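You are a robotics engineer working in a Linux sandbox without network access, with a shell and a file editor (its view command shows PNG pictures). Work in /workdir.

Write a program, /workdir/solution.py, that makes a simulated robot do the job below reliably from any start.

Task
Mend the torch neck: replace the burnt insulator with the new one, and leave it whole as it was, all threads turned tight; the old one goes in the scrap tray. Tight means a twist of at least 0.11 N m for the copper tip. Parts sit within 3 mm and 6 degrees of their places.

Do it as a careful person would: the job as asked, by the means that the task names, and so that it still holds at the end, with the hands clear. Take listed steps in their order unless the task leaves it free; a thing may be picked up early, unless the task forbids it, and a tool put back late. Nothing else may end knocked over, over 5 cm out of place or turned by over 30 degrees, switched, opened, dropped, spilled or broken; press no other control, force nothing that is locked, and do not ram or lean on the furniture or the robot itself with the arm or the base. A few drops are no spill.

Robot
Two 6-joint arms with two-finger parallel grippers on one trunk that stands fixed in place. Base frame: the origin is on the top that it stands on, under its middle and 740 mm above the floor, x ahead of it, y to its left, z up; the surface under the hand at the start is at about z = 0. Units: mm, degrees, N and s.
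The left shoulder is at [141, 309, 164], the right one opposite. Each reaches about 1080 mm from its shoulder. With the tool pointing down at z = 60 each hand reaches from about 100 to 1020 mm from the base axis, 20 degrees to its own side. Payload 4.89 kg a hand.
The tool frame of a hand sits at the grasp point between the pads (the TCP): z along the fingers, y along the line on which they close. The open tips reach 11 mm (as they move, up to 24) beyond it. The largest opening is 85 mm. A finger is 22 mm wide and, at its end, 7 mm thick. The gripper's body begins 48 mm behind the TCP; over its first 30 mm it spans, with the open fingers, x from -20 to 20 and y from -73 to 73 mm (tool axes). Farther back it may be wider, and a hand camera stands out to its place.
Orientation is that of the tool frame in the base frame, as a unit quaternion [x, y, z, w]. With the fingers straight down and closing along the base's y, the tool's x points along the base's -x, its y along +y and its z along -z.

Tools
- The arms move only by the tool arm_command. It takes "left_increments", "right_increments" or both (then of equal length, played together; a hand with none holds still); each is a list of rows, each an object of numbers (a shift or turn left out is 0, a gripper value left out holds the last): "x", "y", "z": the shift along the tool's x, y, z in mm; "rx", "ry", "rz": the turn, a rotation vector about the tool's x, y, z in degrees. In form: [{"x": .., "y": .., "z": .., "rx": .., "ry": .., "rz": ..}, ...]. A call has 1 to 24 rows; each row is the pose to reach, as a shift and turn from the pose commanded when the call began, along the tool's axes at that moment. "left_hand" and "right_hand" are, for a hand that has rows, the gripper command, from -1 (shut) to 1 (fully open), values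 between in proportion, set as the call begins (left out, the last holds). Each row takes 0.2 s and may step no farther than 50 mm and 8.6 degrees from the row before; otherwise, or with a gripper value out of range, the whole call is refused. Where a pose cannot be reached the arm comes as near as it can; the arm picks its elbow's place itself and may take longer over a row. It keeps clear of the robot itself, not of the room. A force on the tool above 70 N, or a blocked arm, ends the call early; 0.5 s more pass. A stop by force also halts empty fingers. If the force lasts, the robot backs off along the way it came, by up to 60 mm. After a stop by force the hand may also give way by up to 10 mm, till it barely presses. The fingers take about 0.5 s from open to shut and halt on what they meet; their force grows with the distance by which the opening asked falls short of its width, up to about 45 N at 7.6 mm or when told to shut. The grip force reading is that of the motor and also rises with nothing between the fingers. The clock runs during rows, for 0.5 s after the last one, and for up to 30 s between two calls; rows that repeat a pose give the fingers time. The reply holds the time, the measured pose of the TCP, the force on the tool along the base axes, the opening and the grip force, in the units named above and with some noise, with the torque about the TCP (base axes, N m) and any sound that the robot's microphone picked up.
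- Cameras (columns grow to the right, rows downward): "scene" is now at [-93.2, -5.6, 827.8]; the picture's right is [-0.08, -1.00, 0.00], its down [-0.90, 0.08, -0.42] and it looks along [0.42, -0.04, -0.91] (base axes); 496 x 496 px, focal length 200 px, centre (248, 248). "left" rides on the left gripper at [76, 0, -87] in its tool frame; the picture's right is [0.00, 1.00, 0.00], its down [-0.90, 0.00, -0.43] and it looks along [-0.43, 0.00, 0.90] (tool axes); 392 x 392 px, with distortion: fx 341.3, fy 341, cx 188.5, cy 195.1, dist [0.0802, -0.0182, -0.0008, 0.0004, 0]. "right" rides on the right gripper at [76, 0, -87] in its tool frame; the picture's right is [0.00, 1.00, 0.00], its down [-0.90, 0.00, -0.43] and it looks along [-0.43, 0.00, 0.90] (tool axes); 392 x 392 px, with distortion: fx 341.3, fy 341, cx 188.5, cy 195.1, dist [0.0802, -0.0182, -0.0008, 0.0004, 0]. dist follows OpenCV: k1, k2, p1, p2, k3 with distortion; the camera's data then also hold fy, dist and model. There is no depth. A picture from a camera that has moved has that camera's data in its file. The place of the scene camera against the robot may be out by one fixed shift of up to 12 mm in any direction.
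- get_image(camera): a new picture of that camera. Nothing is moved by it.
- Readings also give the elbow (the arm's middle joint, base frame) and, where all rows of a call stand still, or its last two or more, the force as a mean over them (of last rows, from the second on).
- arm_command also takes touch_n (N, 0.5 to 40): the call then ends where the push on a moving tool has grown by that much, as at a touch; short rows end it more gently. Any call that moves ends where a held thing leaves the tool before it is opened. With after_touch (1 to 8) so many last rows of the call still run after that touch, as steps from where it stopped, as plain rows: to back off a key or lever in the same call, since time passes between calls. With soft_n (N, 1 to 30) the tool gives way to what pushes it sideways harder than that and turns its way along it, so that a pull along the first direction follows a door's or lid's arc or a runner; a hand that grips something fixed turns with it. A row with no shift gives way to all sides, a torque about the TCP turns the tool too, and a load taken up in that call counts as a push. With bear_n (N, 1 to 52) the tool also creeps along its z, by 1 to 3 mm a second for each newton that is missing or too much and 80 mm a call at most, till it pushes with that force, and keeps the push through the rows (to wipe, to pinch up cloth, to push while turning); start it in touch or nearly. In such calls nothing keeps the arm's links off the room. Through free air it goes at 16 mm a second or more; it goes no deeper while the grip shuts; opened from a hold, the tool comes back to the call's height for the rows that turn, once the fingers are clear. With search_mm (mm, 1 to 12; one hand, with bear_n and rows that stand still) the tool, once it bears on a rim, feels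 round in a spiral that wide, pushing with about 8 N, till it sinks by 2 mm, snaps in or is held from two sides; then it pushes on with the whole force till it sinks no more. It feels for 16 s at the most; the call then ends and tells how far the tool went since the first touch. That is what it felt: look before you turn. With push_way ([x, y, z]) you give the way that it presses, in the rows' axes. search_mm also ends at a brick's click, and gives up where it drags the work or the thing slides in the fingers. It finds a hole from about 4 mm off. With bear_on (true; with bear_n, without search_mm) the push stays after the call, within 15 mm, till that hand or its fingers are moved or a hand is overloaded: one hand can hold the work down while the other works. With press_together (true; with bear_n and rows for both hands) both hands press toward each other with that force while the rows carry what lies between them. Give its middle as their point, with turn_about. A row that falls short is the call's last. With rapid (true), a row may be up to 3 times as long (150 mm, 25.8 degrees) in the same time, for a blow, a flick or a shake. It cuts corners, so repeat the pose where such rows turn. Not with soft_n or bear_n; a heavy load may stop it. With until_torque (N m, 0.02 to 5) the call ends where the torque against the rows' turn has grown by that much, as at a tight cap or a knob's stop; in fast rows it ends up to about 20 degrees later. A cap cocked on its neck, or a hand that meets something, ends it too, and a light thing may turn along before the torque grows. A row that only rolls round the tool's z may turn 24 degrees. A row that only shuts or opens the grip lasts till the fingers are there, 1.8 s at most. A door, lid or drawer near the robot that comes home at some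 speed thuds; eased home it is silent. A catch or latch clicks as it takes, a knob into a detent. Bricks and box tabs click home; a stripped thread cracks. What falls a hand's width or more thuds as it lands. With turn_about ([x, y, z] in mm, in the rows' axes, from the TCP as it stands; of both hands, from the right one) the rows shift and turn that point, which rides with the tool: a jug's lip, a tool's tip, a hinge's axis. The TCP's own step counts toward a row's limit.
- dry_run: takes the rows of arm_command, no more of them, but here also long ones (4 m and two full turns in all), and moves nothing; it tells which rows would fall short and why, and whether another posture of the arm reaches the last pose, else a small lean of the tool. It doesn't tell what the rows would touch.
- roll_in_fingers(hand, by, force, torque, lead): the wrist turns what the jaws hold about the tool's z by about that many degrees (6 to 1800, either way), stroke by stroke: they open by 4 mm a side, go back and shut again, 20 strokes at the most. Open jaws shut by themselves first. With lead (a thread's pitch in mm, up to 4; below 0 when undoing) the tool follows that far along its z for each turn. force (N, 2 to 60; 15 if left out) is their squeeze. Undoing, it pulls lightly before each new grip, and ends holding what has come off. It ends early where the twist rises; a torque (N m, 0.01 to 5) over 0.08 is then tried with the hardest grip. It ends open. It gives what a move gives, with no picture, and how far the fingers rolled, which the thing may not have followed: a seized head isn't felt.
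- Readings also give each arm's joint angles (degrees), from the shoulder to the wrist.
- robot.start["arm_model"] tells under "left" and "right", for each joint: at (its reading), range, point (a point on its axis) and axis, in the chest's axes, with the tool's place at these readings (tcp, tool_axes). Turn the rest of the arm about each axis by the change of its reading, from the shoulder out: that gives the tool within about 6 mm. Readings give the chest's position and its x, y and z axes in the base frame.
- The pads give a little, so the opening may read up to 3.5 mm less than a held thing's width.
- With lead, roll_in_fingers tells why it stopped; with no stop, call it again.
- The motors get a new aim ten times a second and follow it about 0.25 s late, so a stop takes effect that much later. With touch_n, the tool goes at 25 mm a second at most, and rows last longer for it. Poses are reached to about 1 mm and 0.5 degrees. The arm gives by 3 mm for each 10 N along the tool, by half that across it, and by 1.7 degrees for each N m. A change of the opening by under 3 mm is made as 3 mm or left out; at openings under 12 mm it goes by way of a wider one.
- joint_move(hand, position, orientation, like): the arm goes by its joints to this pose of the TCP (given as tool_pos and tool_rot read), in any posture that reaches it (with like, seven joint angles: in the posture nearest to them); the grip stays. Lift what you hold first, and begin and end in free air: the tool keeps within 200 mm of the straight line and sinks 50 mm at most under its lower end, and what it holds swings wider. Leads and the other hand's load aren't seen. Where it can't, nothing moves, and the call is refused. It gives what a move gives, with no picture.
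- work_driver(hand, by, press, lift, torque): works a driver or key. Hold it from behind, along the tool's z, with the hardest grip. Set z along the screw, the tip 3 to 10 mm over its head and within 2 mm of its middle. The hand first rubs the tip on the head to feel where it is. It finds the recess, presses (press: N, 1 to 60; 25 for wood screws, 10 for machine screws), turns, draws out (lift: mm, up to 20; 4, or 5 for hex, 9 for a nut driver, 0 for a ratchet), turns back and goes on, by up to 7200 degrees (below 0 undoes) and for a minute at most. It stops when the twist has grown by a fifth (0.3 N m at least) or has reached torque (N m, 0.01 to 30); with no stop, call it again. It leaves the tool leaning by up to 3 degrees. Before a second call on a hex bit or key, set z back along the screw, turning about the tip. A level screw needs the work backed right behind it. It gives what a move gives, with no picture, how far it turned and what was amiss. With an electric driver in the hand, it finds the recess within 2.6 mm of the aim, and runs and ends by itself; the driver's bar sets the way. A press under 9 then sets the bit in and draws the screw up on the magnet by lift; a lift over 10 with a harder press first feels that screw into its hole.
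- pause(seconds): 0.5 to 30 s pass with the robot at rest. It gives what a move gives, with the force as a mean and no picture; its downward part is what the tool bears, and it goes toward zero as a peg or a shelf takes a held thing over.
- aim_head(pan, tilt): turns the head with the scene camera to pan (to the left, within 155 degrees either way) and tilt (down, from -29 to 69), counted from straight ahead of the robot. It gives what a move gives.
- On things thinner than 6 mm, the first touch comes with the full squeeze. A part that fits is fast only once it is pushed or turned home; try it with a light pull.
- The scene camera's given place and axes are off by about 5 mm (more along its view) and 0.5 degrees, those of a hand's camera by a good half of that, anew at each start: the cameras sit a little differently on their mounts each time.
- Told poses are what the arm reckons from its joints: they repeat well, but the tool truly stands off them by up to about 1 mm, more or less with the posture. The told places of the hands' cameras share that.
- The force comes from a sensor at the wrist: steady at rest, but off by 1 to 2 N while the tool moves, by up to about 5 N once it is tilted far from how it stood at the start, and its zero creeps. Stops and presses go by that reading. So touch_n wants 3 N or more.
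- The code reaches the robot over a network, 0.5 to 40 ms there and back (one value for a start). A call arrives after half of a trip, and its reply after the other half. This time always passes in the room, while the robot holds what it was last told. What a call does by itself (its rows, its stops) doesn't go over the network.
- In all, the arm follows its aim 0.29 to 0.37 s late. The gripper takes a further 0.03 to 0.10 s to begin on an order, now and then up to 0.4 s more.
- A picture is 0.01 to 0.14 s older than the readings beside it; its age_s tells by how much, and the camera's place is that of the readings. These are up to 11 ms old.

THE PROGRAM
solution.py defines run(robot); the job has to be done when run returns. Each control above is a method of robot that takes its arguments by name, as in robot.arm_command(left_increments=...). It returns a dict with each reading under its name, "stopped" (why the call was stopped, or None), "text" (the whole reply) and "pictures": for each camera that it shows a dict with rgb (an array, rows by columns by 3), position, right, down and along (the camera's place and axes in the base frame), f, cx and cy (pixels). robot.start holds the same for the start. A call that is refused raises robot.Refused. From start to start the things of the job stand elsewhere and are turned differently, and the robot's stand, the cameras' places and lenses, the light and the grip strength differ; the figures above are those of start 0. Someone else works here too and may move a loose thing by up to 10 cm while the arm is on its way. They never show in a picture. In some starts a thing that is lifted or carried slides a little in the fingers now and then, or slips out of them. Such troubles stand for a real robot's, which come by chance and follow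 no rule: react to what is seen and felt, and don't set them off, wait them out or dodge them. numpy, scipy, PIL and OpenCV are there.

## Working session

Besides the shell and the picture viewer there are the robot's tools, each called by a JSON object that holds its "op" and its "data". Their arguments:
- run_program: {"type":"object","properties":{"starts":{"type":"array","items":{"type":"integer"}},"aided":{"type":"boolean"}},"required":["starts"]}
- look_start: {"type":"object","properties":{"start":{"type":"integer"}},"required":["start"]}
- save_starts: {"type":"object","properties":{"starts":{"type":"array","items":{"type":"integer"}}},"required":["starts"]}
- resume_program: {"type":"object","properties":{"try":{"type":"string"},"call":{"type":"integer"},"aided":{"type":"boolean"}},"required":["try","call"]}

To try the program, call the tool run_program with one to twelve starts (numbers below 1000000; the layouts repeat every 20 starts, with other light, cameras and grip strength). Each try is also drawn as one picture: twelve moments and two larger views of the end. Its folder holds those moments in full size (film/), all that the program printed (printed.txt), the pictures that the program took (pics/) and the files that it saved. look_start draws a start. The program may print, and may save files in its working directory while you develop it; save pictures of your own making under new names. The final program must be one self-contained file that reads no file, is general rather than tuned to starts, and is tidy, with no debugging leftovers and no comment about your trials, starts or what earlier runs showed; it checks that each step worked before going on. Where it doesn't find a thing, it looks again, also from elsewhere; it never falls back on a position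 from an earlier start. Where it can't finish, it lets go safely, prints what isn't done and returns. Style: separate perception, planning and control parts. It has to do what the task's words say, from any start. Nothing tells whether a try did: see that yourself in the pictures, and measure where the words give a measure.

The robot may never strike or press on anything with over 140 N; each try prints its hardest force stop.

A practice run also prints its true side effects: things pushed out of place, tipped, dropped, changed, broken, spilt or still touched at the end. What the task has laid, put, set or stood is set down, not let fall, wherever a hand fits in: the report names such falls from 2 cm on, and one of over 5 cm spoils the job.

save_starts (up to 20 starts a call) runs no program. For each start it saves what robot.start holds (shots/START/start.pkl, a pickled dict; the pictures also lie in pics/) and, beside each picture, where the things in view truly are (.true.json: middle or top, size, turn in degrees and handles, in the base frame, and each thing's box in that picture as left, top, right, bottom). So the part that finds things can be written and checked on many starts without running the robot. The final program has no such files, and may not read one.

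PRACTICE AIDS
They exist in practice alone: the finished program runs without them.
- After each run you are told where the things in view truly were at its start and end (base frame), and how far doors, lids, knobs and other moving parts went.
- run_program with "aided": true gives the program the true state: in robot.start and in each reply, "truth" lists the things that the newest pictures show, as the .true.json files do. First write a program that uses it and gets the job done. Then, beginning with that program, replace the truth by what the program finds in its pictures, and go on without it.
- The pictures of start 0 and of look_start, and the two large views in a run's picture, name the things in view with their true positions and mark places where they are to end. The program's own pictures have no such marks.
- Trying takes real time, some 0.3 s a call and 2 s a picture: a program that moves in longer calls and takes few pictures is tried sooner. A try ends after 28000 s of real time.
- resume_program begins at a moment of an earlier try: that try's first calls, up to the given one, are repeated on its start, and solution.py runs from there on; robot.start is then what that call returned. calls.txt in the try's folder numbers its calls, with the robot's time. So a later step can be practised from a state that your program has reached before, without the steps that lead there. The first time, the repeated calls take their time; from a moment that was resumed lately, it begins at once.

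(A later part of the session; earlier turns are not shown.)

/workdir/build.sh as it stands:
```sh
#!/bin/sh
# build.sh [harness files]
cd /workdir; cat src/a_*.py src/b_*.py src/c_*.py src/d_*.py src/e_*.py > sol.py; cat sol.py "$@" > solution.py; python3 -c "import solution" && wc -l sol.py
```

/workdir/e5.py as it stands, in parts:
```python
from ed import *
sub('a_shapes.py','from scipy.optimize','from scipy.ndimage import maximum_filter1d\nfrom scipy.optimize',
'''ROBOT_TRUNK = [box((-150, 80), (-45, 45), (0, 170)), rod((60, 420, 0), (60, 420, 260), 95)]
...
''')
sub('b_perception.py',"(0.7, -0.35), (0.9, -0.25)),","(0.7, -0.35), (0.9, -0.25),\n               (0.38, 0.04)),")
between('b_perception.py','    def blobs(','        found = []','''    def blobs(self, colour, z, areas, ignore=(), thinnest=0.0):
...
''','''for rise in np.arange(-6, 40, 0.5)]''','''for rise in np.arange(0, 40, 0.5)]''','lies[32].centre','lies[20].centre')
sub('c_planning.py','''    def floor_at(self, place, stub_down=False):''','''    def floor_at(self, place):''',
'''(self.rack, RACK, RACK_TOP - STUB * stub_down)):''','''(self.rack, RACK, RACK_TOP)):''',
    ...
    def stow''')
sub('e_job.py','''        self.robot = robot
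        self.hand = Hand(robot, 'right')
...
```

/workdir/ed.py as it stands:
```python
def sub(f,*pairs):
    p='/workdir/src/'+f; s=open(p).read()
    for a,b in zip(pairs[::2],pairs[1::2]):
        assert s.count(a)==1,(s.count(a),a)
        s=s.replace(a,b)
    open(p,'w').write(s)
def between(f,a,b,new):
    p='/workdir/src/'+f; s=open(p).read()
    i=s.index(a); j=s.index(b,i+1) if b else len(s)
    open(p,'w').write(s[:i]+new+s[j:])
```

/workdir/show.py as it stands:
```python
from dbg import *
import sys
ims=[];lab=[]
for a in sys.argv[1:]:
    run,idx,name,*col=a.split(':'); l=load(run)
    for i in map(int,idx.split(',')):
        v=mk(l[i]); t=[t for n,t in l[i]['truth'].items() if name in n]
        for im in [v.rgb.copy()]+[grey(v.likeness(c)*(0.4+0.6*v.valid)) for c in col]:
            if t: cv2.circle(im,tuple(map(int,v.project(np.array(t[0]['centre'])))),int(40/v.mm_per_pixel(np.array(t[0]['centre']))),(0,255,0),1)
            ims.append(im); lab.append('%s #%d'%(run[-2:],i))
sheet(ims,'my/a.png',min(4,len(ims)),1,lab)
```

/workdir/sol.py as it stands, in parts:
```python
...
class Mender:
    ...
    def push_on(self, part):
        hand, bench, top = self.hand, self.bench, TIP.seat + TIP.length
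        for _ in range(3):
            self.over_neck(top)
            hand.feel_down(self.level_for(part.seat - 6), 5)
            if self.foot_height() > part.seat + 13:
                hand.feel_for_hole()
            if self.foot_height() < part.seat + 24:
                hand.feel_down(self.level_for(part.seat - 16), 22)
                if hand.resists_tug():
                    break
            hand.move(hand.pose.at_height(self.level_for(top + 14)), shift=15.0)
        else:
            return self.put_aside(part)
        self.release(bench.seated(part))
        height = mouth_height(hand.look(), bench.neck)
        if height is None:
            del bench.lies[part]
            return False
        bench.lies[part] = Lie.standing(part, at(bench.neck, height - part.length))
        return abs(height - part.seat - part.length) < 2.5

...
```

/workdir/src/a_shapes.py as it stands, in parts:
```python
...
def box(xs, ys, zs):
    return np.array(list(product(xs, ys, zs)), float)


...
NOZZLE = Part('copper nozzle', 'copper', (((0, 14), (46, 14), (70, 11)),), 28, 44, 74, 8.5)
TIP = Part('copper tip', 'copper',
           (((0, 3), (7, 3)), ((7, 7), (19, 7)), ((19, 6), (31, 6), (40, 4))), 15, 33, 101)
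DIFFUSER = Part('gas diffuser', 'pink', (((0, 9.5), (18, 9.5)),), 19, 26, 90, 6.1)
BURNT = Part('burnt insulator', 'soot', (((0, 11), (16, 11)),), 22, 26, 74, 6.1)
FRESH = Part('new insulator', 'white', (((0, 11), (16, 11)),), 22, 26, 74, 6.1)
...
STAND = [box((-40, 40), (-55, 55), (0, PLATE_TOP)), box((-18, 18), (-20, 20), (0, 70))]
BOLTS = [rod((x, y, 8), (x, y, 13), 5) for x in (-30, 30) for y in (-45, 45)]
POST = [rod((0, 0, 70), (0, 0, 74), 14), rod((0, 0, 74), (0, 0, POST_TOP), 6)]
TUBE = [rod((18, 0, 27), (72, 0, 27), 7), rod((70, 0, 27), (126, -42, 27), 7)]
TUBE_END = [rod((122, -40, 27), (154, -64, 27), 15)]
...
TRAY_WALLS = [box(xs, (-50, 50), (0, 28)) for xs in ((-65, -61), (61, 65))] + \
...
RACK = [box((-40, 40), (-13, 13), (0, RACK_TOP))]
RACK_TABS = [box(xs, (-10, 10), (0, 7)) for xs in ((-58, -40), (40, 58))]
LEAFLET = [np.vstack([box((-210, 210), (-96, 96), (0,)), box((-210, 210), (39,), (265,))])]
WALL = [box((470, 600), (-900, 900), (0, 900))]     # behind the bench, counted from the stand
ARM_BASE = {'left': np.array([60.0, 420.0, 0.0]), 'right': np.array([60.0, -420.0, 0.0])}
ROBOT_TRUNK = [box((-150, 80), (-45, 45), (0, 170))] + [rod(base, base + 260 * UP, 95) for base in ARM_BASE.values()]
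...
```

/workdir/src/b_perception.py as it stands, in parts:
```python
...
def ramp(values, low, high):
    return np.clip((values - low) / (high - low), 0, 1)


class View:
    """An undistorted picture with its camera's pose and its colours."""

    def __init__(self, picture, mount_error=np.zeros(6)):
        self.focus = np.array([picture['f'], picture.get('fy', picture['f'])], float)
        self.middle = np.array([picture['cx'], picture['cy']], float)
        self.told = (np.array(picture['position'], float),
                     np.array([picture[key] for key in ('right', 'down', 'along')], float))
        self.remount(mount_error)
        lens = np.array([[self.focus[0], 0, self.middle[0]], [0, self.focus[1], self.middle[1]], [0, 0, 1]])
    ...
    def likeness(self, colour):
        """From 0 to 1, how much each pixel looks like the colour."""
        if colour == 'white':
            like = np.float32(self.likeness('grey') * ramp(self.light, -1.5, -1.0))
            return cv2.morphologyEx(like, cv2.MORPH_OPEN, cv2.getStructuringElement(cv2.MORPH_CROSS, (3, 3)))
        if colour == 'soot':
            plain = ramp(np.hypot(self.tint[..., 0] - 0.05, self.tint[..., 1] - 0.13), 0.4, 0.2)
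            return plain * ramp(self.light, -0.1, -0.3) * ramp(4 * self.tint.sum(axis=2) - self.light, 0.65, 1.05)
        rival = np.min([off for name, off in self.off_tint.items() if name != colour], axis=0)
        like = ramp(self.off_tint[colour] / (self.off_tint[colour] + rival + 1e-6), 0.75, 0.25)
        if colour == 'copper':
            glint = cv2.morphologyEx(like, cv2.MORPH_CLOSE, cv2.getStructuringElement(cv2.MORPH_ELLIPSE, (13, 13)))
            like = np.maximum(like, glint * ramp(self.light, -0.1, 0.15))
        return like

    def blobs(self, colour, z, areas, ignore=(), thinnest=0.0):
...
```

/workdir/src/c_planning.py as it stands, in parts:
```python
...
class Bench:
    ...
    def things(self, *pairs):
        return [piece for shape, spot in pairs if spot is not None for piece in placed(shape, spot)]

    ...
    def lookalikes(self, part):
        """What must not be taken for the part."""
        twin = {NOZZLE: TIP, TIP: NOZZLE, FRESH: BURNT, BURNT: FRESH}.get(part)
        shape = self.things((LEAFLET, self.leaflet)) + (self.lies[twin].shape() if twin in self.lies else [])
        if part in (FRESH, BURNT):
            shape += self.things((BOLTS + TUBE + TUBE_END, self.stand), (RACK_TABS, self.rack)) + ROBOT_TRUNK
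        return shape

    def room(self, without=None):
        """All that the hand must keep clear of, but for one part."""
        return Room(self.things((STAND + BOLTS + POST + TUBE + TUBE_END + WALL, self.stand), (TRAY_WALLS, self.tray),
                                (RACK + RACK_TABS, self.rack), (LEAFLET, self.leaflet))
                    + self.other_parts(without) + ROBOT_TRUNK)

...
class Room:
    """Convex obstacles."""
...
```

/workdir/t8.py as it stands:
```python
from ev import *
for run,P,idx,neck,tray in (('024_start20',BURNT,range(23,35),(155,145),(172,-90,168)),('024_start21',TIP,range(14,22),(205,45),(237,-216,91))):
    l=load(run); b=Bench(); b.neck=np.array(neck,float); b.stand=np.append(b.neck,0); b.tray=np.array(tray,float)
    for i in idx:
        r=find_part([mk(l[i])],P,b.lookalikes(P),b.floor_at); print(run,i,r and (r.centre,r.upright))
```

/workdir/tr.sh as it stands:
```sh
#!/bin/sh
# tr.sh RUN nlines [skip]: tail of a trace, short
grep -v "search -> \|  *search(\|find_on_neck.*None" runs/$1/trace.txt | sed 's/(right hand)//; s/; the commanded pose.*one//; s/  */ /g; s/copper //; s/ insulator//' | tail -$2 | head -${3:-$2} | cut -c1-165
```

View /workdir/my/a.png

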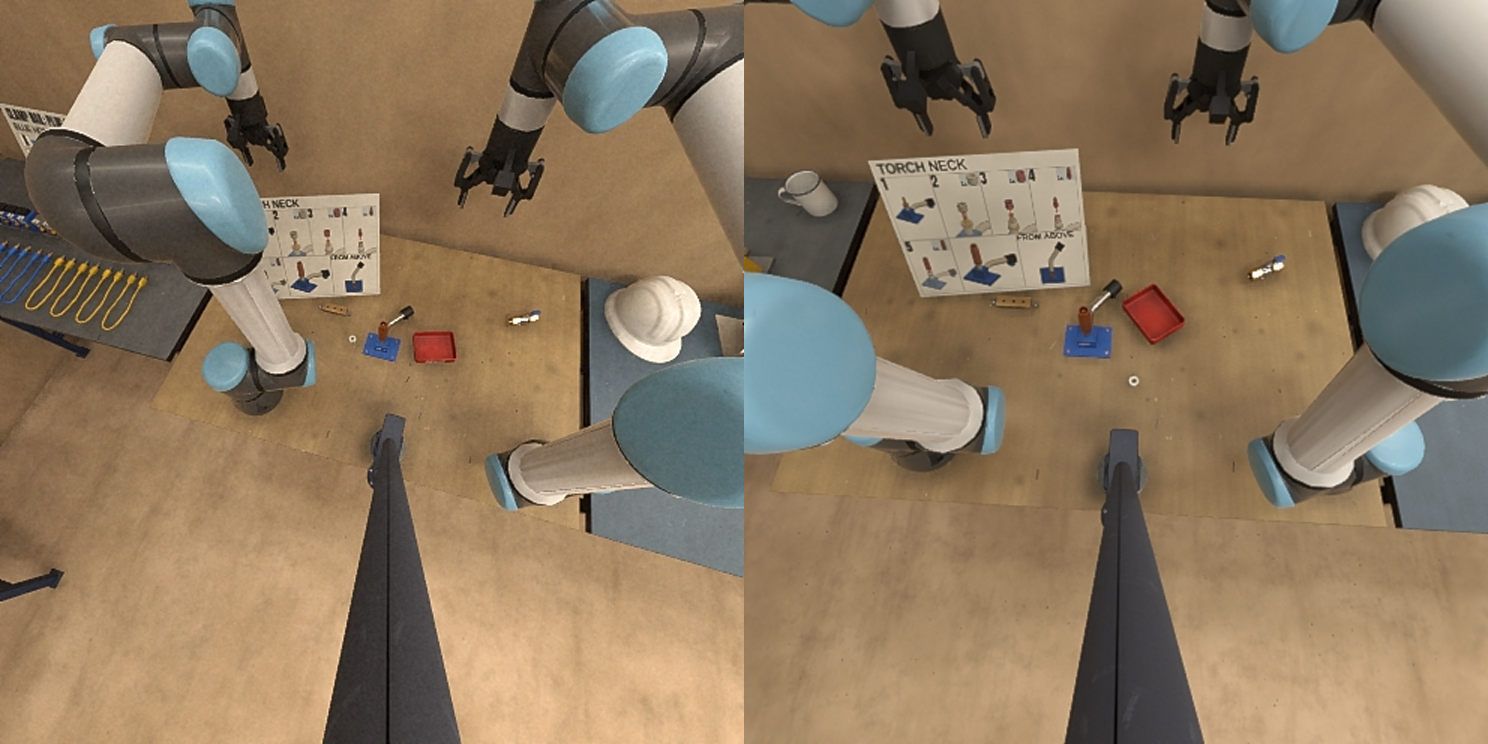

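```bash
cd /workdir && cat > f1.py <<'E'
from ed import *
sub('a_shapes.py',
"WALL = [box((470, 600), (-900, 900), (0, 900))]     # behind the bench, counted from the stand\n",
"""# The wall behind the bench and the place of the valve beside the work, counted from the stand.
SURROUNDINGS = [box((465, 600), (-900, 900), (0, 900)), box((160, 270), (-485, -375), (0, 55))]
""")
sub('c_planning.py',
"""        twin = {NOZZLE: TIP, TIP: NOZZLE, FRESH: BURNT, BURNT: FRESH}.get(part)
        shape = self.things((LEAFLET, self.leaflet)) + (self.lies[twin].shape() if twin in self.lies else [])
        if part in (FRESH, BURNT):
""","""        shape = self.things((LEAFLET, self.leaflet), (SURROUNDINGS, self.stand))
        for twin in {NOZZLE: (TIP,), TIP: (NOZZLE, DIFFUSER), FRESH: (BURNT,), BURNT: (FRESH,)}.get(part, ()):
            shape += self.lies[twin].shape() if twin in self.lies else []
        if part in (FRESH, BURNT):
""",
"""        return Room(self.things((STAND + BOLTS + POST + TUBE + TUBE_END + WALL, self.stand), (TRAY_WALLS, self.tray),
                                (RACK + RACK_TABS, self.rack), (LEAFLET, self.leaflet))
""","""        return Room(self.things((STAND + BOLTS + POST + TUBE + TUBE_END + SURROUNDINGS, self.stand),
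                                (TRAY_WALLS, self.tray), (RACK + RACK_TABS, self.rack), (LEAFLET, self.leaflet))
""")
sub('b_perception.py',
"""            glint = cv2.morphologyEx(like, cv2.MORPH_CLOSE, cv2.getStructuringElement(cv2.MORPH_ELLIPSE, (13, 13)))
            like = np.maximum(like, glint * ramp(self.light, -0.1, 0.15))
        return like
""","""            glint = closed(like, 13) * ramp(self.light, -0.1, 0.15)
            blue_lit = ramp(self.tint[..., 0], 0.0, 0.12) * ramp(self.tint[..., 1], -0.05, 0.1) \\
                * ramp(self.light, -0.35, -0.55) * cv2.dilate(np.float32(self.likeness('blue')), disc(25))
            like = np.max([like, glint, blue_lit], axis=0)
        return like
""",
"""class View:
""","""def disc(size):
    return cv2.getStructuringElement(cv2.MORPH_ELLIPSE, (size, size))


def closed(image, size):
    return cv2.morphologyEx(image, cv2.MORPH_CLOSE, disc(size))


class View:
""",
"cv2.getStructuringElement(cv2.MORPH_CROSS, (3, 3))","disc(3)")
E
python3 f1.py; ./build.sh; python3 t8.py | cut -c1-70;  python3 show.py 024_start21:14,15,12,13:tip:copper
```

```text
1538 sol.py
024_start20 23 None
024_start20 24 (array([236.12, -30.27,   8.  ]), np.True_)
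024_start20 25 None
024_start20 26 (array([508.28, 287.63,  11.  ]), np.False_)
024_start20 27 (array([235.6 , -29.93,   8.  ]), np.True_)
024_start20 28 (array([235.63, -30.25,   8.  ]), np.True_)
024_start20 29 (array([236.06, -30.05,   8.  ]), np.True_)
024_start20 30 (array([235.7 , -30.54,   8.  ]), np.True_)
024_start20 31 (array([235.96, -29.84,   8.  ]), np.True_)
024_start20 32 (array([235.73, -29.91,   8.  ]), np.True_)
024_start20 33 (array([235.62, -29.97,   8.  ]), np.True_)
024_start20 34 (array([235.76, -30.73,   8.  ]), np.True_)
024_start21 14 (array([225.21,  86.4 ,  28.  ]), np.True_)
024_start21 15 (array([226.22,  85.65,  28.  ]), np.True_)
024_start21 16 None
024_start21 17 (array([226.46,  85.17,  28.  ]), np.True_)
024_start21 18 (array([510.87, 254.12,   7.5 ]), np.False_)
024_start21 19 None
024_start21 20 None
024_start21 21 (array([500.95, 216.16,  20.  ]), np.True_)
```

View /workdir/my/a.png

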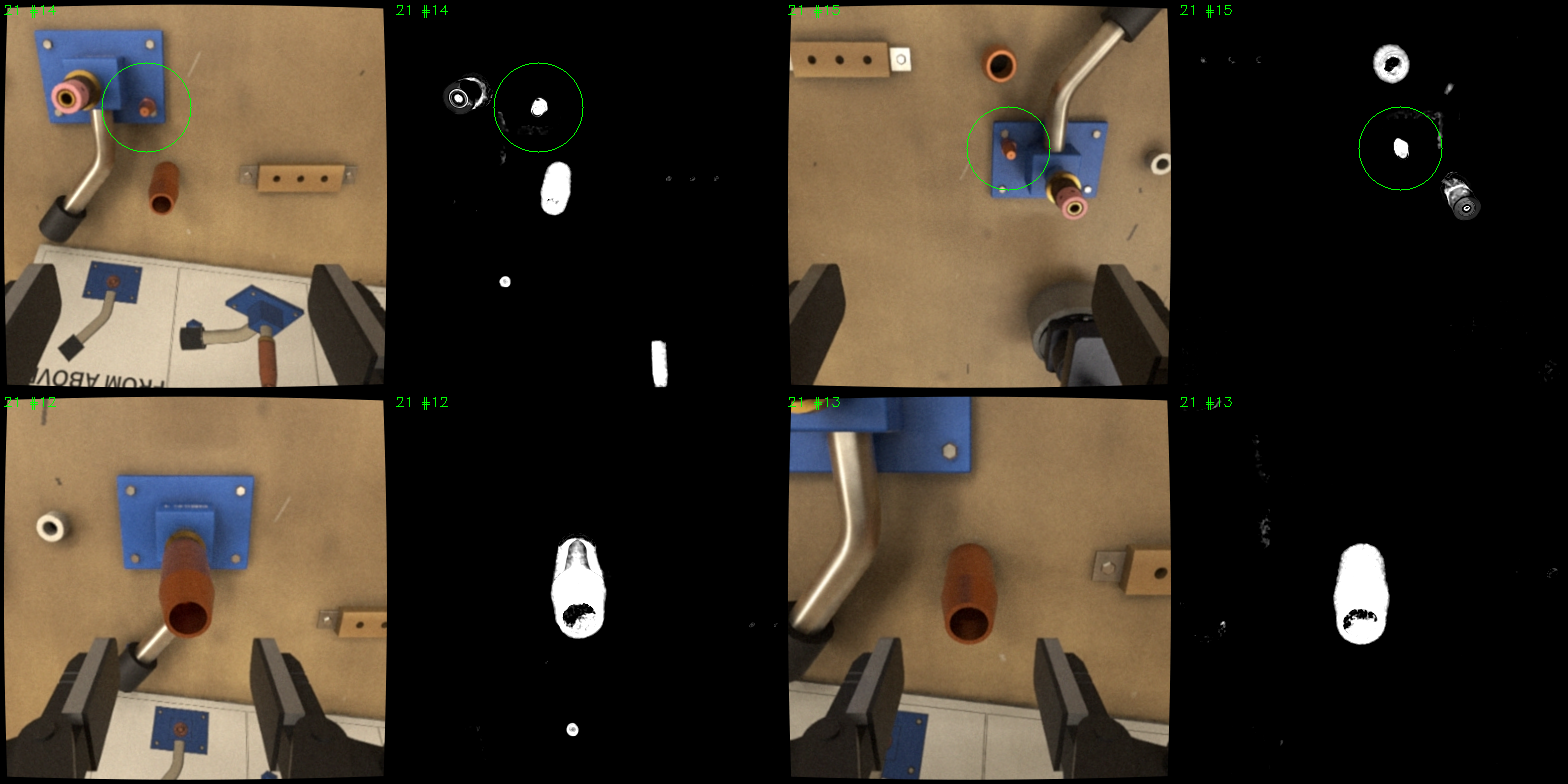

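```bash
cd /workdir && ./build.sh src/z_trace.py
```

```text
1538 sol.py
```

{"op": "run_program", "data": {"starts": [20,21,22], "aided": true}}

```text
start 20: the program ran to its end; ended at 374 s after 230 calls; force stops 0; side effects: none; picture: runs/026_start20/film.png
truly, at the start (base frame, mm): new insulator middle [251.0, 43.0, 8.0], turned -107.0 degrees; copper nozzle middle [155.0, 145.0, 109.0], turned -90.0 degrees; neck scrap top [172.0, -90.0, 4.0], turned 168.0 degrees; leaflet middle [507.0, 315.0, 133.0], turned -92.0 degrees; scrap tray middle [172.0, -90.0, 14.0], turned 168.0 degrees
truly, at the end (base frame, mm): copper nozzle middle [155.0, 145.0, 109.0], turned 60.0 degrees; burnt insulator middle [174.0, -88.0, 12.0], turned -166.0 degrees; neck scrap top [172.0, -90.0, 4.0], turned 168.0 degrees; scrap tray middle [172.0, -90.0, 14.0], turned 168.0 degrees; ball valve lever middle [376.0, -299.0, 48.0], turned to 0.0 degrees (shut 90.0, open 0.0); ball valve middle [370.0, -285.0, 22.0], turned -65.0 degrees
truly, parts that move: ball valve lever turns from 90 (shut) to 0 (open) degrees: 0 at the start, 0 to 0 on the way, 0 at the end
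The neck is mended and the burnt insulator lies in the scrap tray.
real 379 sim 374

start 21: the program ran to its end; ended at 352 s after 226 calls; force stops 0; side effects: none; picture: runs/026_start21/film.png
truly, at the start (base frame, mm): new insulator middle [206.0, -66.0, 8.0], turned -64.0 degrees; copper nozzle middle [205.0, 45.0, 109.0], turned -90.0 degrees; neck scrap top [237.0, -216.0, 4.0], turned 91.0 degrees; leaflet middle [510.0, 147.0, 133.0], turned -99.0 degrees; ball valve lever middle [426.0, -399.0, 48.0], turned to 0.0 degrees (shut 90.0, open 0.0); ball valve middle [420.0, -385.0, 22.0], turned -65.0 degrees; scrap tray middle [237.0, -216.0, 14.0], turned 91.0 degrees
truly, at the end (base frame, mm): copper tip middle [205.0, 45.0, 121.0], turned 142.0 degrees; copper nozzle middle [205.0, 45.0, 109.0], turned -90.0 degrees; burnt insulator middle [239.0, -216.0, 12.0], turned -90.0 degrees; neck scrap top [237.0, -216.0, 4.0], turned 91.0 degrees; scrap tray middle [237.0, -216.0, 14.0], turned 91.0 degrees
truly, parts that move: ball valve lever turns from 90 (shut) to 0 (open) degrees: 0 at the start, 0 to 0 on the way, 0 at the end
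The neck is mended and the burnt insulator lies in the scrap tray.
real 342 sim 352

start 22: the program ran to its end; ended at 388 s after 248 calls; force stops 0; side effects: none; picture: runs/026_start22/film.png
truly, at the start (base frame, mm): copper nozzle middle [255.0, 95.0, 109.0], turned -90.0 degrees; neck scrap top [190.0, -78.0, 4.0], turned 9.0 degrees; leaflet middle [509.0, 390.0, 133.0], turned -99.0 degrees; ball valve lever middle [476.0, -349.0, 48.0], turned to 0.0 degrees (shut 90.0, open 0.0); ball valve middle [470.0, -335.0, 22.0], turned -65.0 degrees
truly, at the end (base frame, mm): copper tip middle [255.0, 95.0, 121.0], turned 137.0 degrees; copper nozzle middle [255.0, 95.0, 109.0], turned -90.0 degrees; burnt insulator middle [188.0, -77.0, 12.0], turned -75.0 degrees; neck scrap top [190.0, -78.0, 4.0], turned 9.0 degrees; scrap tray middle [190.0, -78.0, 14.0], turned 9.0 degrees
truly, parts that move: ball valve lever turns from 90 (shut) to 0 (open) degrees: 0 at the start, 0 to 0 on the way, 0 at the end
The neck is mended and the burnt insulator lies in the scrap tray.
real 392 sim 388
```

```bash
cd /workdir; ./tr.sh 026_start22 200 | cut -c1-130
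```

```text
 7.0 find_stand() -> [253.3 87.7] 
 12.5 look #1 <[253.3 87.7 290. ] y0 t0>
 15.5 look #2 <[257.8 92.2 190. ] y90 t0>
 18.8 look #3 <[257.8 92.2 190. ] y-90 t0>
 21.3 look #4 <[257.8 92.2 190. ] y0 t0>
 21.3 calibrate() -> ([ 1.8 -1.9 -0.3 -0.2 -0.3 -0.1],[254.8 95.3]) 
 21.3 find_stand_turn([254.8 95.3]) -> 0.00 
 25.7 look #5 <[254.8 -74.7 380. ] y0 t0>
 29.1 look #6 <[254.8 225.3 380. ] y0 t0>
 32.2 look #7 <[424.8 35.3 380. ] y0 t0>
 32.2 find_block(white,60,(8000,400000),0.50,([254.8 95.3],550)) -> [510.4 391.7 261.1] 
 32.2 find_block(red,14,(2000,25000),0.70) -> [187.7 -77.7 7.9] 
 32.2 find_rack() -> [348.1 284.6 89.8] 
 32.2 find_by_bore(<insulator [155. 41.9 8. ] up>,8) -> <insulator [154.3 41.4 8. ] up> 
 32.2 find_part(new) -> <insulator [154.3 41.4 8. ] up> 
 32.2 bring(nozzle)
 32.2 lift_off(<nozzle [254.8 95.3 109. ] up>)
 32.2 take(<nozzle [254.8 95.3 109. ] up>,G<[254.8 95.3 118. ] y0 t0> w28 g48)
 40.7 feel_down(118.00,5) -> False at [254.8 95.6 118.5] F [0.1 0.2 0.2] Tz 0.03 gap 48.0 gf 0
 42.4 grip(<nozzle [254.8 95.3 109. ] up>,28) -> True at [254.9 95.2 118.8] F [-0.6 -0.8 2.9] Tz 0.04 gap 28.0 gf 51
 42.4 take -> True 
 43.8 !! heard: pop <[254.8 95.3 142. ] y0 t0> Tz -0.01
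 45.0 lift_off -> True 
 45.0 park(nozzle)
 45.0 free_placing([254.8 95.3]) -> G<[300.2 -20. 44.8] y0 t0> w28 g48 
 45.0 set_down(G<[300.2 -20. 44.8] y0 t0> w28 g48)
stopped in row 5 : the force on the tool changed by as much as was asked; the commanded pose now lies on the row's line, as far al
 53.2 !! stopped in row 5 : the force on the tool changed by as much as was asked; the commanded pose now lies on the row's line, 
 53.2 feel_down(36.85) -> True at [299.5 -20.1 44.6] F [0.2 0.2 1.1] Tz 0.03 gap 28.0 gf 51
 55.6 look #8 <[299.4 -20.2 116. ] y0 t0>
 55.6 find_by_bore(<nozzle [299.4 -20.1 35. ] up>,5) -> <nozzle [299.2 -20.1 35. ] up> err [ 0.2 -0.1 0. ] tilt 0 yaw -90.0
 55.6 find_again(<nozzle [299.4 -20.1 35. ] up>) -> <nozzle [299.2 -20.1 35. ] up> err [ 0.2 -0.1 0. ] tilt 0 yaw -90.0
 55.6 park -> True 
 55.6 bring(tip)
 55.6 unscrew(<tip [254.8 95.3 121. ] up>)
 58.4 take(<tip [254.8 95.3 121. ] up>,G<[254.8 95.3 134. ] y-95 t0> w15 g25)
 64.3 feel_down(134.00,5) -> False at [254.9 95.8 134.1] F [0.1 0.4 0.2] Tz 0.03 gap 25.2 gf 0
 67.4 grip(<tip [254.8 95.3 121. ] up>,15) -> True at [255.2 95.6 134.2] F [1.5 0. 0.5] Tz 0.02 gap 14.8 gf 52
 67.4 take -> True 
 72.1 holds_fast() -> True at [255.5 95.5 135.3] F [-0.4 0. 0.5] Tz 0.05 gap 14.8 gf 51
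 81.3 holds_fast() -> True at [254.7 95.3 136. ] F [-0.4 0.1 -0.3] Tz 0.04 gap 14.8 gf 51
 90.4 holds_fast() -> True at [255.4 95.4 137.4] F [0.2 0.4 0.4] Tz 0.01 gap 14.8 gf 52
 99.8 holds_fast() -> True at [255.3 95.1 138.1] F [-0.6 0.1 -0.4] Tz 0.02 gap 14.8 gf 52
 108.9 holds_fast() -> True at [255.6 95.4 139.2] F [ 0.1 -0.2 0.4] Tz 0.03 gap 14.8 gf 52
 118.2 holds_fast() -> True at [255.3 95.1 140.3] F [0.6 0. 0.5] Tz 0.03 gap 14.8 gf 52
 127.9 holds_fast() -> False at [255. 95.3 149.1] F [ 0.3 0.6 -0.2] Tz -0.01 gap 14.8 gf 51
 128.8 unscrew -> True 
 128.8 park(tip)
 128.8 free_placing([254.8 95.3]) -> G<[390. 129.6 33.2] y90 t0> w15 g35 
 128.8 set_down(G<[390. 129.6 33.2] y90 t0> w15 g35)
 136.1 feel_down(25.21) -> True at [390.5 130.1 32.9] F [0.1 0.5 1.2] Tz 0.01 gap 14.8 gf 52
 138.5 look #9 <[390. 129.6 86. ] y90 t0>
 138.5 find_again(<tip [390.5 130.5 20. ] up>) -> <tip [390. 130.7 20. ] up> err [-0. 0.7 0. ] tilt 0 yaw 101.0
 138.5 park -> True 
 138.5 bring(gas diffuser)
 138.5 lift_off(<diffuser [254.8 95.3 99. ] up>)
 138.5 take(<diffuser [254.8 95.3 99. ] up>,G<[254.8 95.3 116. ] y90 t0> w19 g39)
 144.1 feel_down(116.00,5) -> False at [255.4 95.9 115.6] F [-0.3 0.4 0.7] Tz 0.02 gap 39.2 gf 0
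 147.2 grip(<diffuser [254.8 95.3 99. ] up>,19) -> True at [254.5 95.2 115.7] F [0.8 0.4 0.9] Tz 0.01 gap 18.8 gf 51
 147.2 take -> True 
 149.5 lift_off -> True 
 149.5 park(gas diffuser)
 149.5 free_placing([254.8 95.3]) -> G<[255. 204.9 25.7] y60 t0> w19 g39 
 149.5 set_down(G<[255. 204.9 25.7] y60 t0> w19 g39)
 157.0 feel_down(17.71) -> True at [254.6 204.8 25.6] F [0.1 0.2 1.8] Tz 0.02 gap 18.8 gf 52
 159.3 look #10 <[254.2 204.2 64. ] y60 t0>
 159.3 find_by_bore(<diffuser [254.7 204.9 9. ] up>,5) -> <diffuser [253.9 204.6 9. ] up> err [-1.1 -0.4 0. ] tilt 0 yaw -120.0
 159.3 find_again(<diffuser [254.7 204.9 9. ] up>) -> <diffuser [253.9 204.6 9. ] up> err [-1.1 -0.4 0. ] tilt 0 yaw -120.0
 159.3 park -> True 
 159.3 bring(burnt)
 159.3 lift_off(<burnt [254.8 95.3 82. ] up>)
 159.3 take(<burnt [254.8 95.3 82. ] up>,G<[254.8 95.3 100. ] y60 t0> w22 g42)
 164.9 feel_down(100.00,5) -> False at [255.2 95.4 99.6] F [0.1 0.5 0.4] Tz 0.02 gap 41.6 gf 0
 168.0 grip(<burnt [254.8 95.3 82. ] up>,22) -> True at [255.2 95.2 99.7] F [0. 0.7 0.9] Tz 0.01 gap 22.0 gf 52
 168.0 take -> True 
 170.3 lift_off -> True 
 170.3 put_in_tray(burnt)
 177.4 feel_down(21.75) -> True at [188.1 -76.4 29.7] F [-0.2 0.4 1.6] Tz 0.01 gap 22.0 gf 52
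 177.4 look #11 <[187.7 -77.5 29.7] y75 t0>
 179.8 scrap_in_tray()
 182.4 look #12 <[187.7 -77.7 220. ] y75 t0>
 182.4 find_block(red,14,(2000,25000),0.70) -> [191.3 -75.9 9.3] 
 182.4 find_by_bore(<burnt [188.4 -76.1 12. ] up>,8) -> <burnt [187.9 -76.7 12. ] up> err [-0.1 0.3 0. ] tilt 0 yaw -75.0
 182.4 find_part(burnt,([191.3 -75.9 9.3],80)) -> <burnt [187.9 -76.7 12. ] up> err [-0.1 0.3 0. ] tilt 0 yaw -75.0
 182.4 scrap_in_tray -> True 
 182.4 put_in_tray -> True 
 182.4 bring(new)
 182.4 sight(new)
 187.6 look #13 <[154.3 41.4 62. ] y150 t0>
 187.6 find_by_bore(<insulator [154.3 41.4 8. ] up>,10) -> <insulator [154.2 41.9 8. ] up> err [-0.8 -0.1 0. ] tilt 0 yaw 93.0
 187.6 sight -> <insulator [154.2 41.9 8. ] up> 
 187.6 take(<insulator [154.2 41.9 8. ] up>,G<[154.2 41.9 26. ] y150 t0> w22 g42)
 192.3 feel_down(26.00,5) -> False at [154.9 42.2 26.3] F [0. 1. 0.9] Tz 0.00 gap 41.6 gf 0
 194.4 look #14 <[153.8 41.2 26. ] y150 t0>
 194.4 find_by_bore(<insulator [154.2 41.9 8. ] up>,5) -> <insulator [154.4 41.5 8. ] up> err [-0.6 -0.5 0. ] tilt 0 yaw 93.0
 194.4 find_again(<insulator [154.2 41.9 8. ] up>) -> <insulator [154.4 41.5 8. ] up> err [-0.6 -0.5 0. ] tilt 0 yaw 93.0
 196.2 grip(<insulator [154.2 41.9 8. ] up>,22) -> True at [153.9 41.1 26.2] F [0.3 0.4 0.8] Tz 0.01 gap 22.0 gf 52
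 196.2 take -> True 
 196.2 slide_on(new)
 205.6 feel_down(94.20) -> True at [255.1 95.6 100.1] F [-0.4 0.1 1.7] Tz 0.03 gap 22.0 gf 52
 207.8 look #15 <[255.2 95.5 136. ] y150 t0>
 207.8 find_on_neck(new,[254.8 95.3]) -> <insulator [254.8 95.3 82. ] up> err [-0.2 0.3 0. ] tilt 0 yaw 94.0
 207.8 slide_on -> True 
 207.8 bring(gas diffuser)
 207.8 sight(gas diffuser)
 211.4 look #16 <[254.7 204.9 64. ] y150 t0>
 211.4 find_by_bore(<diffuser [254.7 204.9 9. ] up>,10) -> <diffuser [254.3 204.9 9. ] up> err [-0.7 -0.1 0. ] tilt 0 yaw -120.0
 211.4 sight -> <diffuser [254.3 204.9 9. ] up> 
 211.4 take(<diffuser [254.3 204.9 9. ] up>,G<[254.3 204.9 26. ] y150 t0> w19 g39)
 216.0 feel_down(26.00,5) -> False at [254.7 205.2 26.8] F [0. 0.4 0.7] Tz 0.01 gap 39.6 gf 0
 218.1 look #17 <[253.5 204.3 26. ] y150 t0>
 218.1 find_by_bore(<diffuser [254.3 204.9 9. ] up>,5) -> <diffuser [254.6 204.8 9. ] up> err [-0.4 -0.2 0. ] tilt 0 yaw -120.0
 218.1 find_again(<diffuser [254.3 204.9 9. ] up>) -> <diffuser [254.6 204.8 9. ] up> err [-0.4 -0.2 0. ] tilt 0 yaw -120.0
 219.4 grip(<diffuser [254.3 204.9 9. ] up>,19) -> True at [253.7 204.5 26.7] F [-0.4 0.4 0.6] Tz 0.00 gap 18.8 gf 52
 219.4 take -> True 
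 219.4 slide_on(gas diffuser)
 228.1 feel_down(110.70) -> True at [254.3 94.9 116.7] F [0.1 0.4 2.2] Tz 0.01 gap 18.8 gf 52
 230.4 look #18 <[255. 95.3 154. ] y150 t0>
 230.4 find_on_neck(gas diffuser,[254.8 95.3]) -> <diffuser [254.8 95.3 99. ] up> err [-0.2 0.3 0. ] tilt 0 yaw -120.0
 230.4 slide_on -> True 
 230.4 bring(tip)
 230.4 sight(tip)
 234.5 look #19 <[390.5 130.5 86. ] y105 t0>
 234.5 find_part(tip,([390.5 130.5 20. ],130)) -> <tip [389.9 130.3 20. ] up> err [-0.1 0.3 0. ] tilt 0 yaw 101.0
 234.5 sight -> <tip [389.9 130.3 20. ] up> 
 234.5 take(<tip [389.9 130.3 20. ] up>,G<[389.9 130.3 33. ] y105 t0> w15 g35)
 239.9 feel_down(33.00,5) -> False at [390. 130.4 33.3] F [-0.2 0.2 1. ] Tz 0.00 gap 34.8 gf 0
 239.9 look #20 <[389.9 130.3 33. ] y105 t0>
 239.9 find_again(<tip [389.9 130.3 20. ] up>) -> <tip [389.9 130.3 20. ] up> err [-0.1 0.3 0. ] tilt 0 yaw 101.0
 241.2 grip(<tip [389.9 130.3 20. ] up>,15) -> True at [390. 130.5 33.4] F [-0.1 0.3 1. ] Tz 0.00 gap 14.8 gf 52
 241.2 take -> True 
 241.2 screw_in(tip)
 253.4 feel_down(134.40) -> True at [254.6 94.8 141. ] F [0.2 0.5 1.4] Tz 0.03 gap 14.8 gf 52
 258.0 holds_fast() -> True at [255. 94.7 139.8] F [0. 1.1 0.8] Tz 0.00 gap 14.8 gf 52
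 258.0 run_down(205.20)
 268.2 !! <[256.1 95.3 138. ] y-95 t0> Tz 0.02
 276.3 !! <[256.1 95.3 136.9] y-95 t0> Tz 0.02
 284.3 !! <[256.1 95.3 135.9] y-95 t0> Tz 0.03
 292.4 !! <[256.1 95.3 134.8] y-95 t0> Tz 0.00
 300.5 !! <[256.1 95.3 134. ] y-95 t0> Tz 0.00
 306.6 !! stopped in row 6 : the torque grew by the amount asked <[255.2 95.1 134.1] y142 t0> Tz -0.08
 306.6 tighten(<[256.1 95.3 134. ] y205 t0>)
 310.4 !! <[256.1 95.3 134. ] y175 t0> Tz 0.14
 312.1 !! <[256.1 95.3 134. ] y145 t0> Tz 0.22
 313.7 !! <[256.1 95.3 134. ] y115 t0> Tz 0.17
 315.3 !! <[256.1 95.3 134. ] y85 t0> Tz 0.12
 315.3 tighten -> True 
 317.8 look #21 <[256.1 95.3 187. ] y85 t0>
 317.8 find_on_neck(tip,[254.8 95.3]) -> <tip [254.8 95.3 121. ] up> err [-0.2 0.3 0. ] tilt 0 yaw 137.0
 317.8 screw_in -> True 
 317.8 bring(nozzle)
 317.8 sight(nozzle)
 321.6 look #22 <[299.4 -20.1 116. ] y60 t0>
 321.6 find_by_bore(<nozzle [299.4 -20.1 35. ] up>,10) -> <nozzle [299.2 -20. 35. ] up> err [0.2 0. 0. ] tilt 0 yaw -90.0
 321.6 sight -> <nozzle [299.2 -20. 35. ] up> 
 321.6 take(<nozzle [299.2 -20. 35. ] up>,G<[299.2 -20. 44. ] y60 t0> w28 g48)
 327.5 feel_down(44.00,5) -> False at [300.2 -19. 43.7] F [0.4 0.4 0.8] Tz 0.02 gap 48.4 gf 0
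 328.6 look #23 <[298.2 -20.9 44. ] y60 t0>
 328.6 find_by_bore(<nozzle [299.2 -20. 35. ] up>,5) -> <nozzle [298.4 -20.9 35. ] up> err [-0.6 -0.9 0. ] tilt 0 yaw -90.0
 328.6 find_again(<nozzle [299.2 -20. 35. ] up>) -> <nozzle [298.4 -20.9 35. ] up> err [-0.6 -0.9 0. ] tilt 0 yaw -90.0
 329.7 grip(<nozzle [299.2 -20. 35. ] up>,28) -> True at [299.1 -20.2 44.1] F [-0.6 0.3 1.1] Tz 0.00 gap 28.0 gf 52
 329.7 take -> True 
 329.7 push_on(nozzle)
 339.5 feel_down(112.10,5) -> True at [255.3 95.2 139.6] F [-0.3 0.1 -0.5] Tz -0.01 gap 28.0 gf 52
 344.4 !! the right tool went since the first touch: [0.2, -1.0, -6.6] | stopped in row 2 : it sank and bears again, or is held fr
 344.4 feel_for_hole() -> None at [255.4 94.1 131.4] F [-0.3 0.6 1.1] Tz 0.02 gap 28.0 gf 52
 346.3 !! heard: snap <[255.4 94.1 117.2] y61 t0> Tz 0.03
 346.3 feel_down(102.08,22) -> True at [255.2 95.4 117.2] F [ 0.3 1.4 -0.8] Tz 0.03 gap 28.0 gf 52
 349.4 resists_tug() -> True at [255.2 95.8 117.4] F [ 0.2 4.5 -3.1] Tz 0.02 gap 28.0 gf 52
 352.3 look #24 <[255.4 94.1 190. ] y61 t0>
 352.3 mouth_height([254.8 95.3]) -> 147.25 
 352.3 push_on -> False 
 352.3 lift_off(<nozzle [254.8 95.3 112.2] up>)
 352.3 take(<nozzle [254.8 95.3 112.2] up>,G<[254.8 95.3 121.2] y60 t0> w28 g48)
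 358.2 feel_down(121.25,5) -> False at [255. 96.1 122. ] F [0. 0.4 0.8] Tz 0.02 gap 48.0 gf 0
 361.5 grip(<nozzle [254.8 95.3 112.2] up>,28) -> True at [254.5 94.8 122.6] F [ 1.8 -1.5 2.5] Tz 0.03 gap 28.0 gf 52
 361.5 take -> True 
 363.0 !! heard: pop <[254.4 93.7 145.2] y60 t0> Tz -0.01
 364.2 lift_off -> True 
 364.2 push_on(nozzle)
 371.8 feel_down(113.35,5) -> True at [254.8 93.3 144.3] F [ 0. -0.2 0.3] Tz -0.02 gap 28.0 gf 52
 375.2 !! the right tool went since the first touch: [-0.4, -0.8, -6.4] | stopped in row 2 : it sank and bears again, or is held f
 375.2 feel_for_hole() -> None at [253.9 93.1 136.1] F [0. 0.2 1.6] Tz -0.02 gap 28.0 gf 52
 377.1 !! heard: snap <[253.9 93.1 120.7] y60 t0> Tz -0.01
 377.1 feel_down(103.32,22) -> True at [254.7 94.2 120.7] F [ 3.9 5.1 -3.5] Tz -0.01 gap 28.0 gf 52
 380.3 resists_tug() -> True at [254.8 94.3 120.7] F [ 4.1 4.9 -4.4] Tz 0.03 gap 28.0 gf 52
 383.2 look #25 <[253.9 93.1 190. ] y60 t0>
 383.2 mouth_height([254.8 95.3]) -> 144.50 
 383.2 push_on -> True 
 383.2 scrap_in_tray()
 386.1 look #26 <[191.3 -75.9 220. ] y60 t0>
 386.1 find_block(red,14,(2000,25000),0.70) -> [191. -77.1 9.7] 
 386.1 find_by_bore(<burnt [188. -76.4 12. ] up>,8) -> <burnt [187.6 -77. 12. ] up> err [-0.4 0. 0. ] tilt 0 yaw -75.0
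 386.1 find_part(burnt,([191. -77.1 9.7],80)) -> <burnt [187.6 -77. 12. ] up> err [-0.4 0. 0. ] tilt 0 yaw -75.0
 386.1 scrap_in_tray -> True 
 386.1 hands_clear()
```

View /workdir/runs/026_start22/film.png

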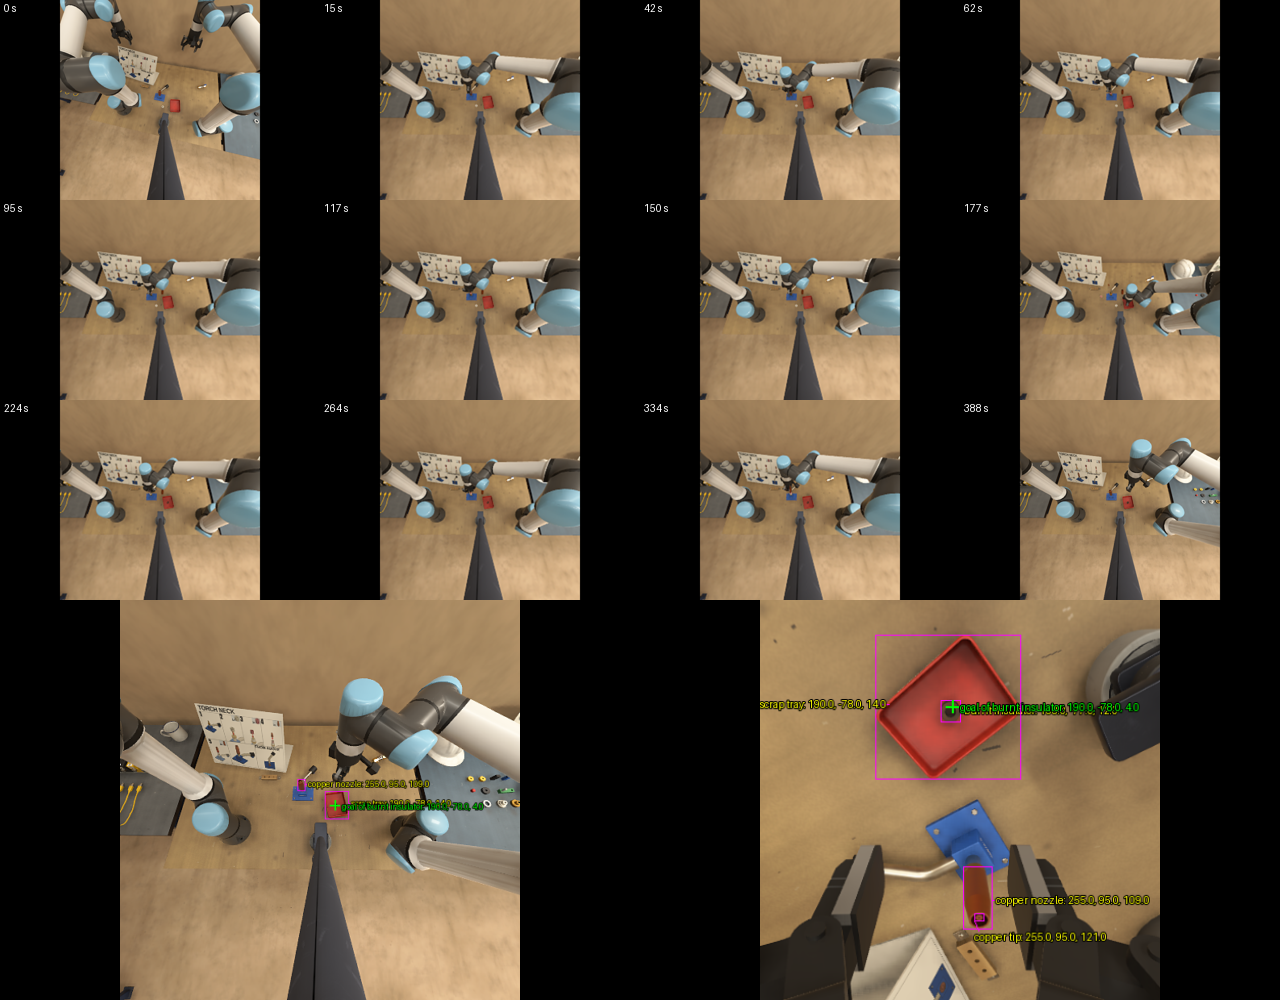

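```bash
cd /workdir && python3 - <<'E'
from ed import *
sub('e_job.py',"return abs(height - part.seat - part.length) < 2.5","return abs(height - part.seat - part.length) < 5")
E
cp sol.py sol_v2.py; ./build.sh src/z_trace.py src/x_drop.py
```

```text
1538 sol.py
```

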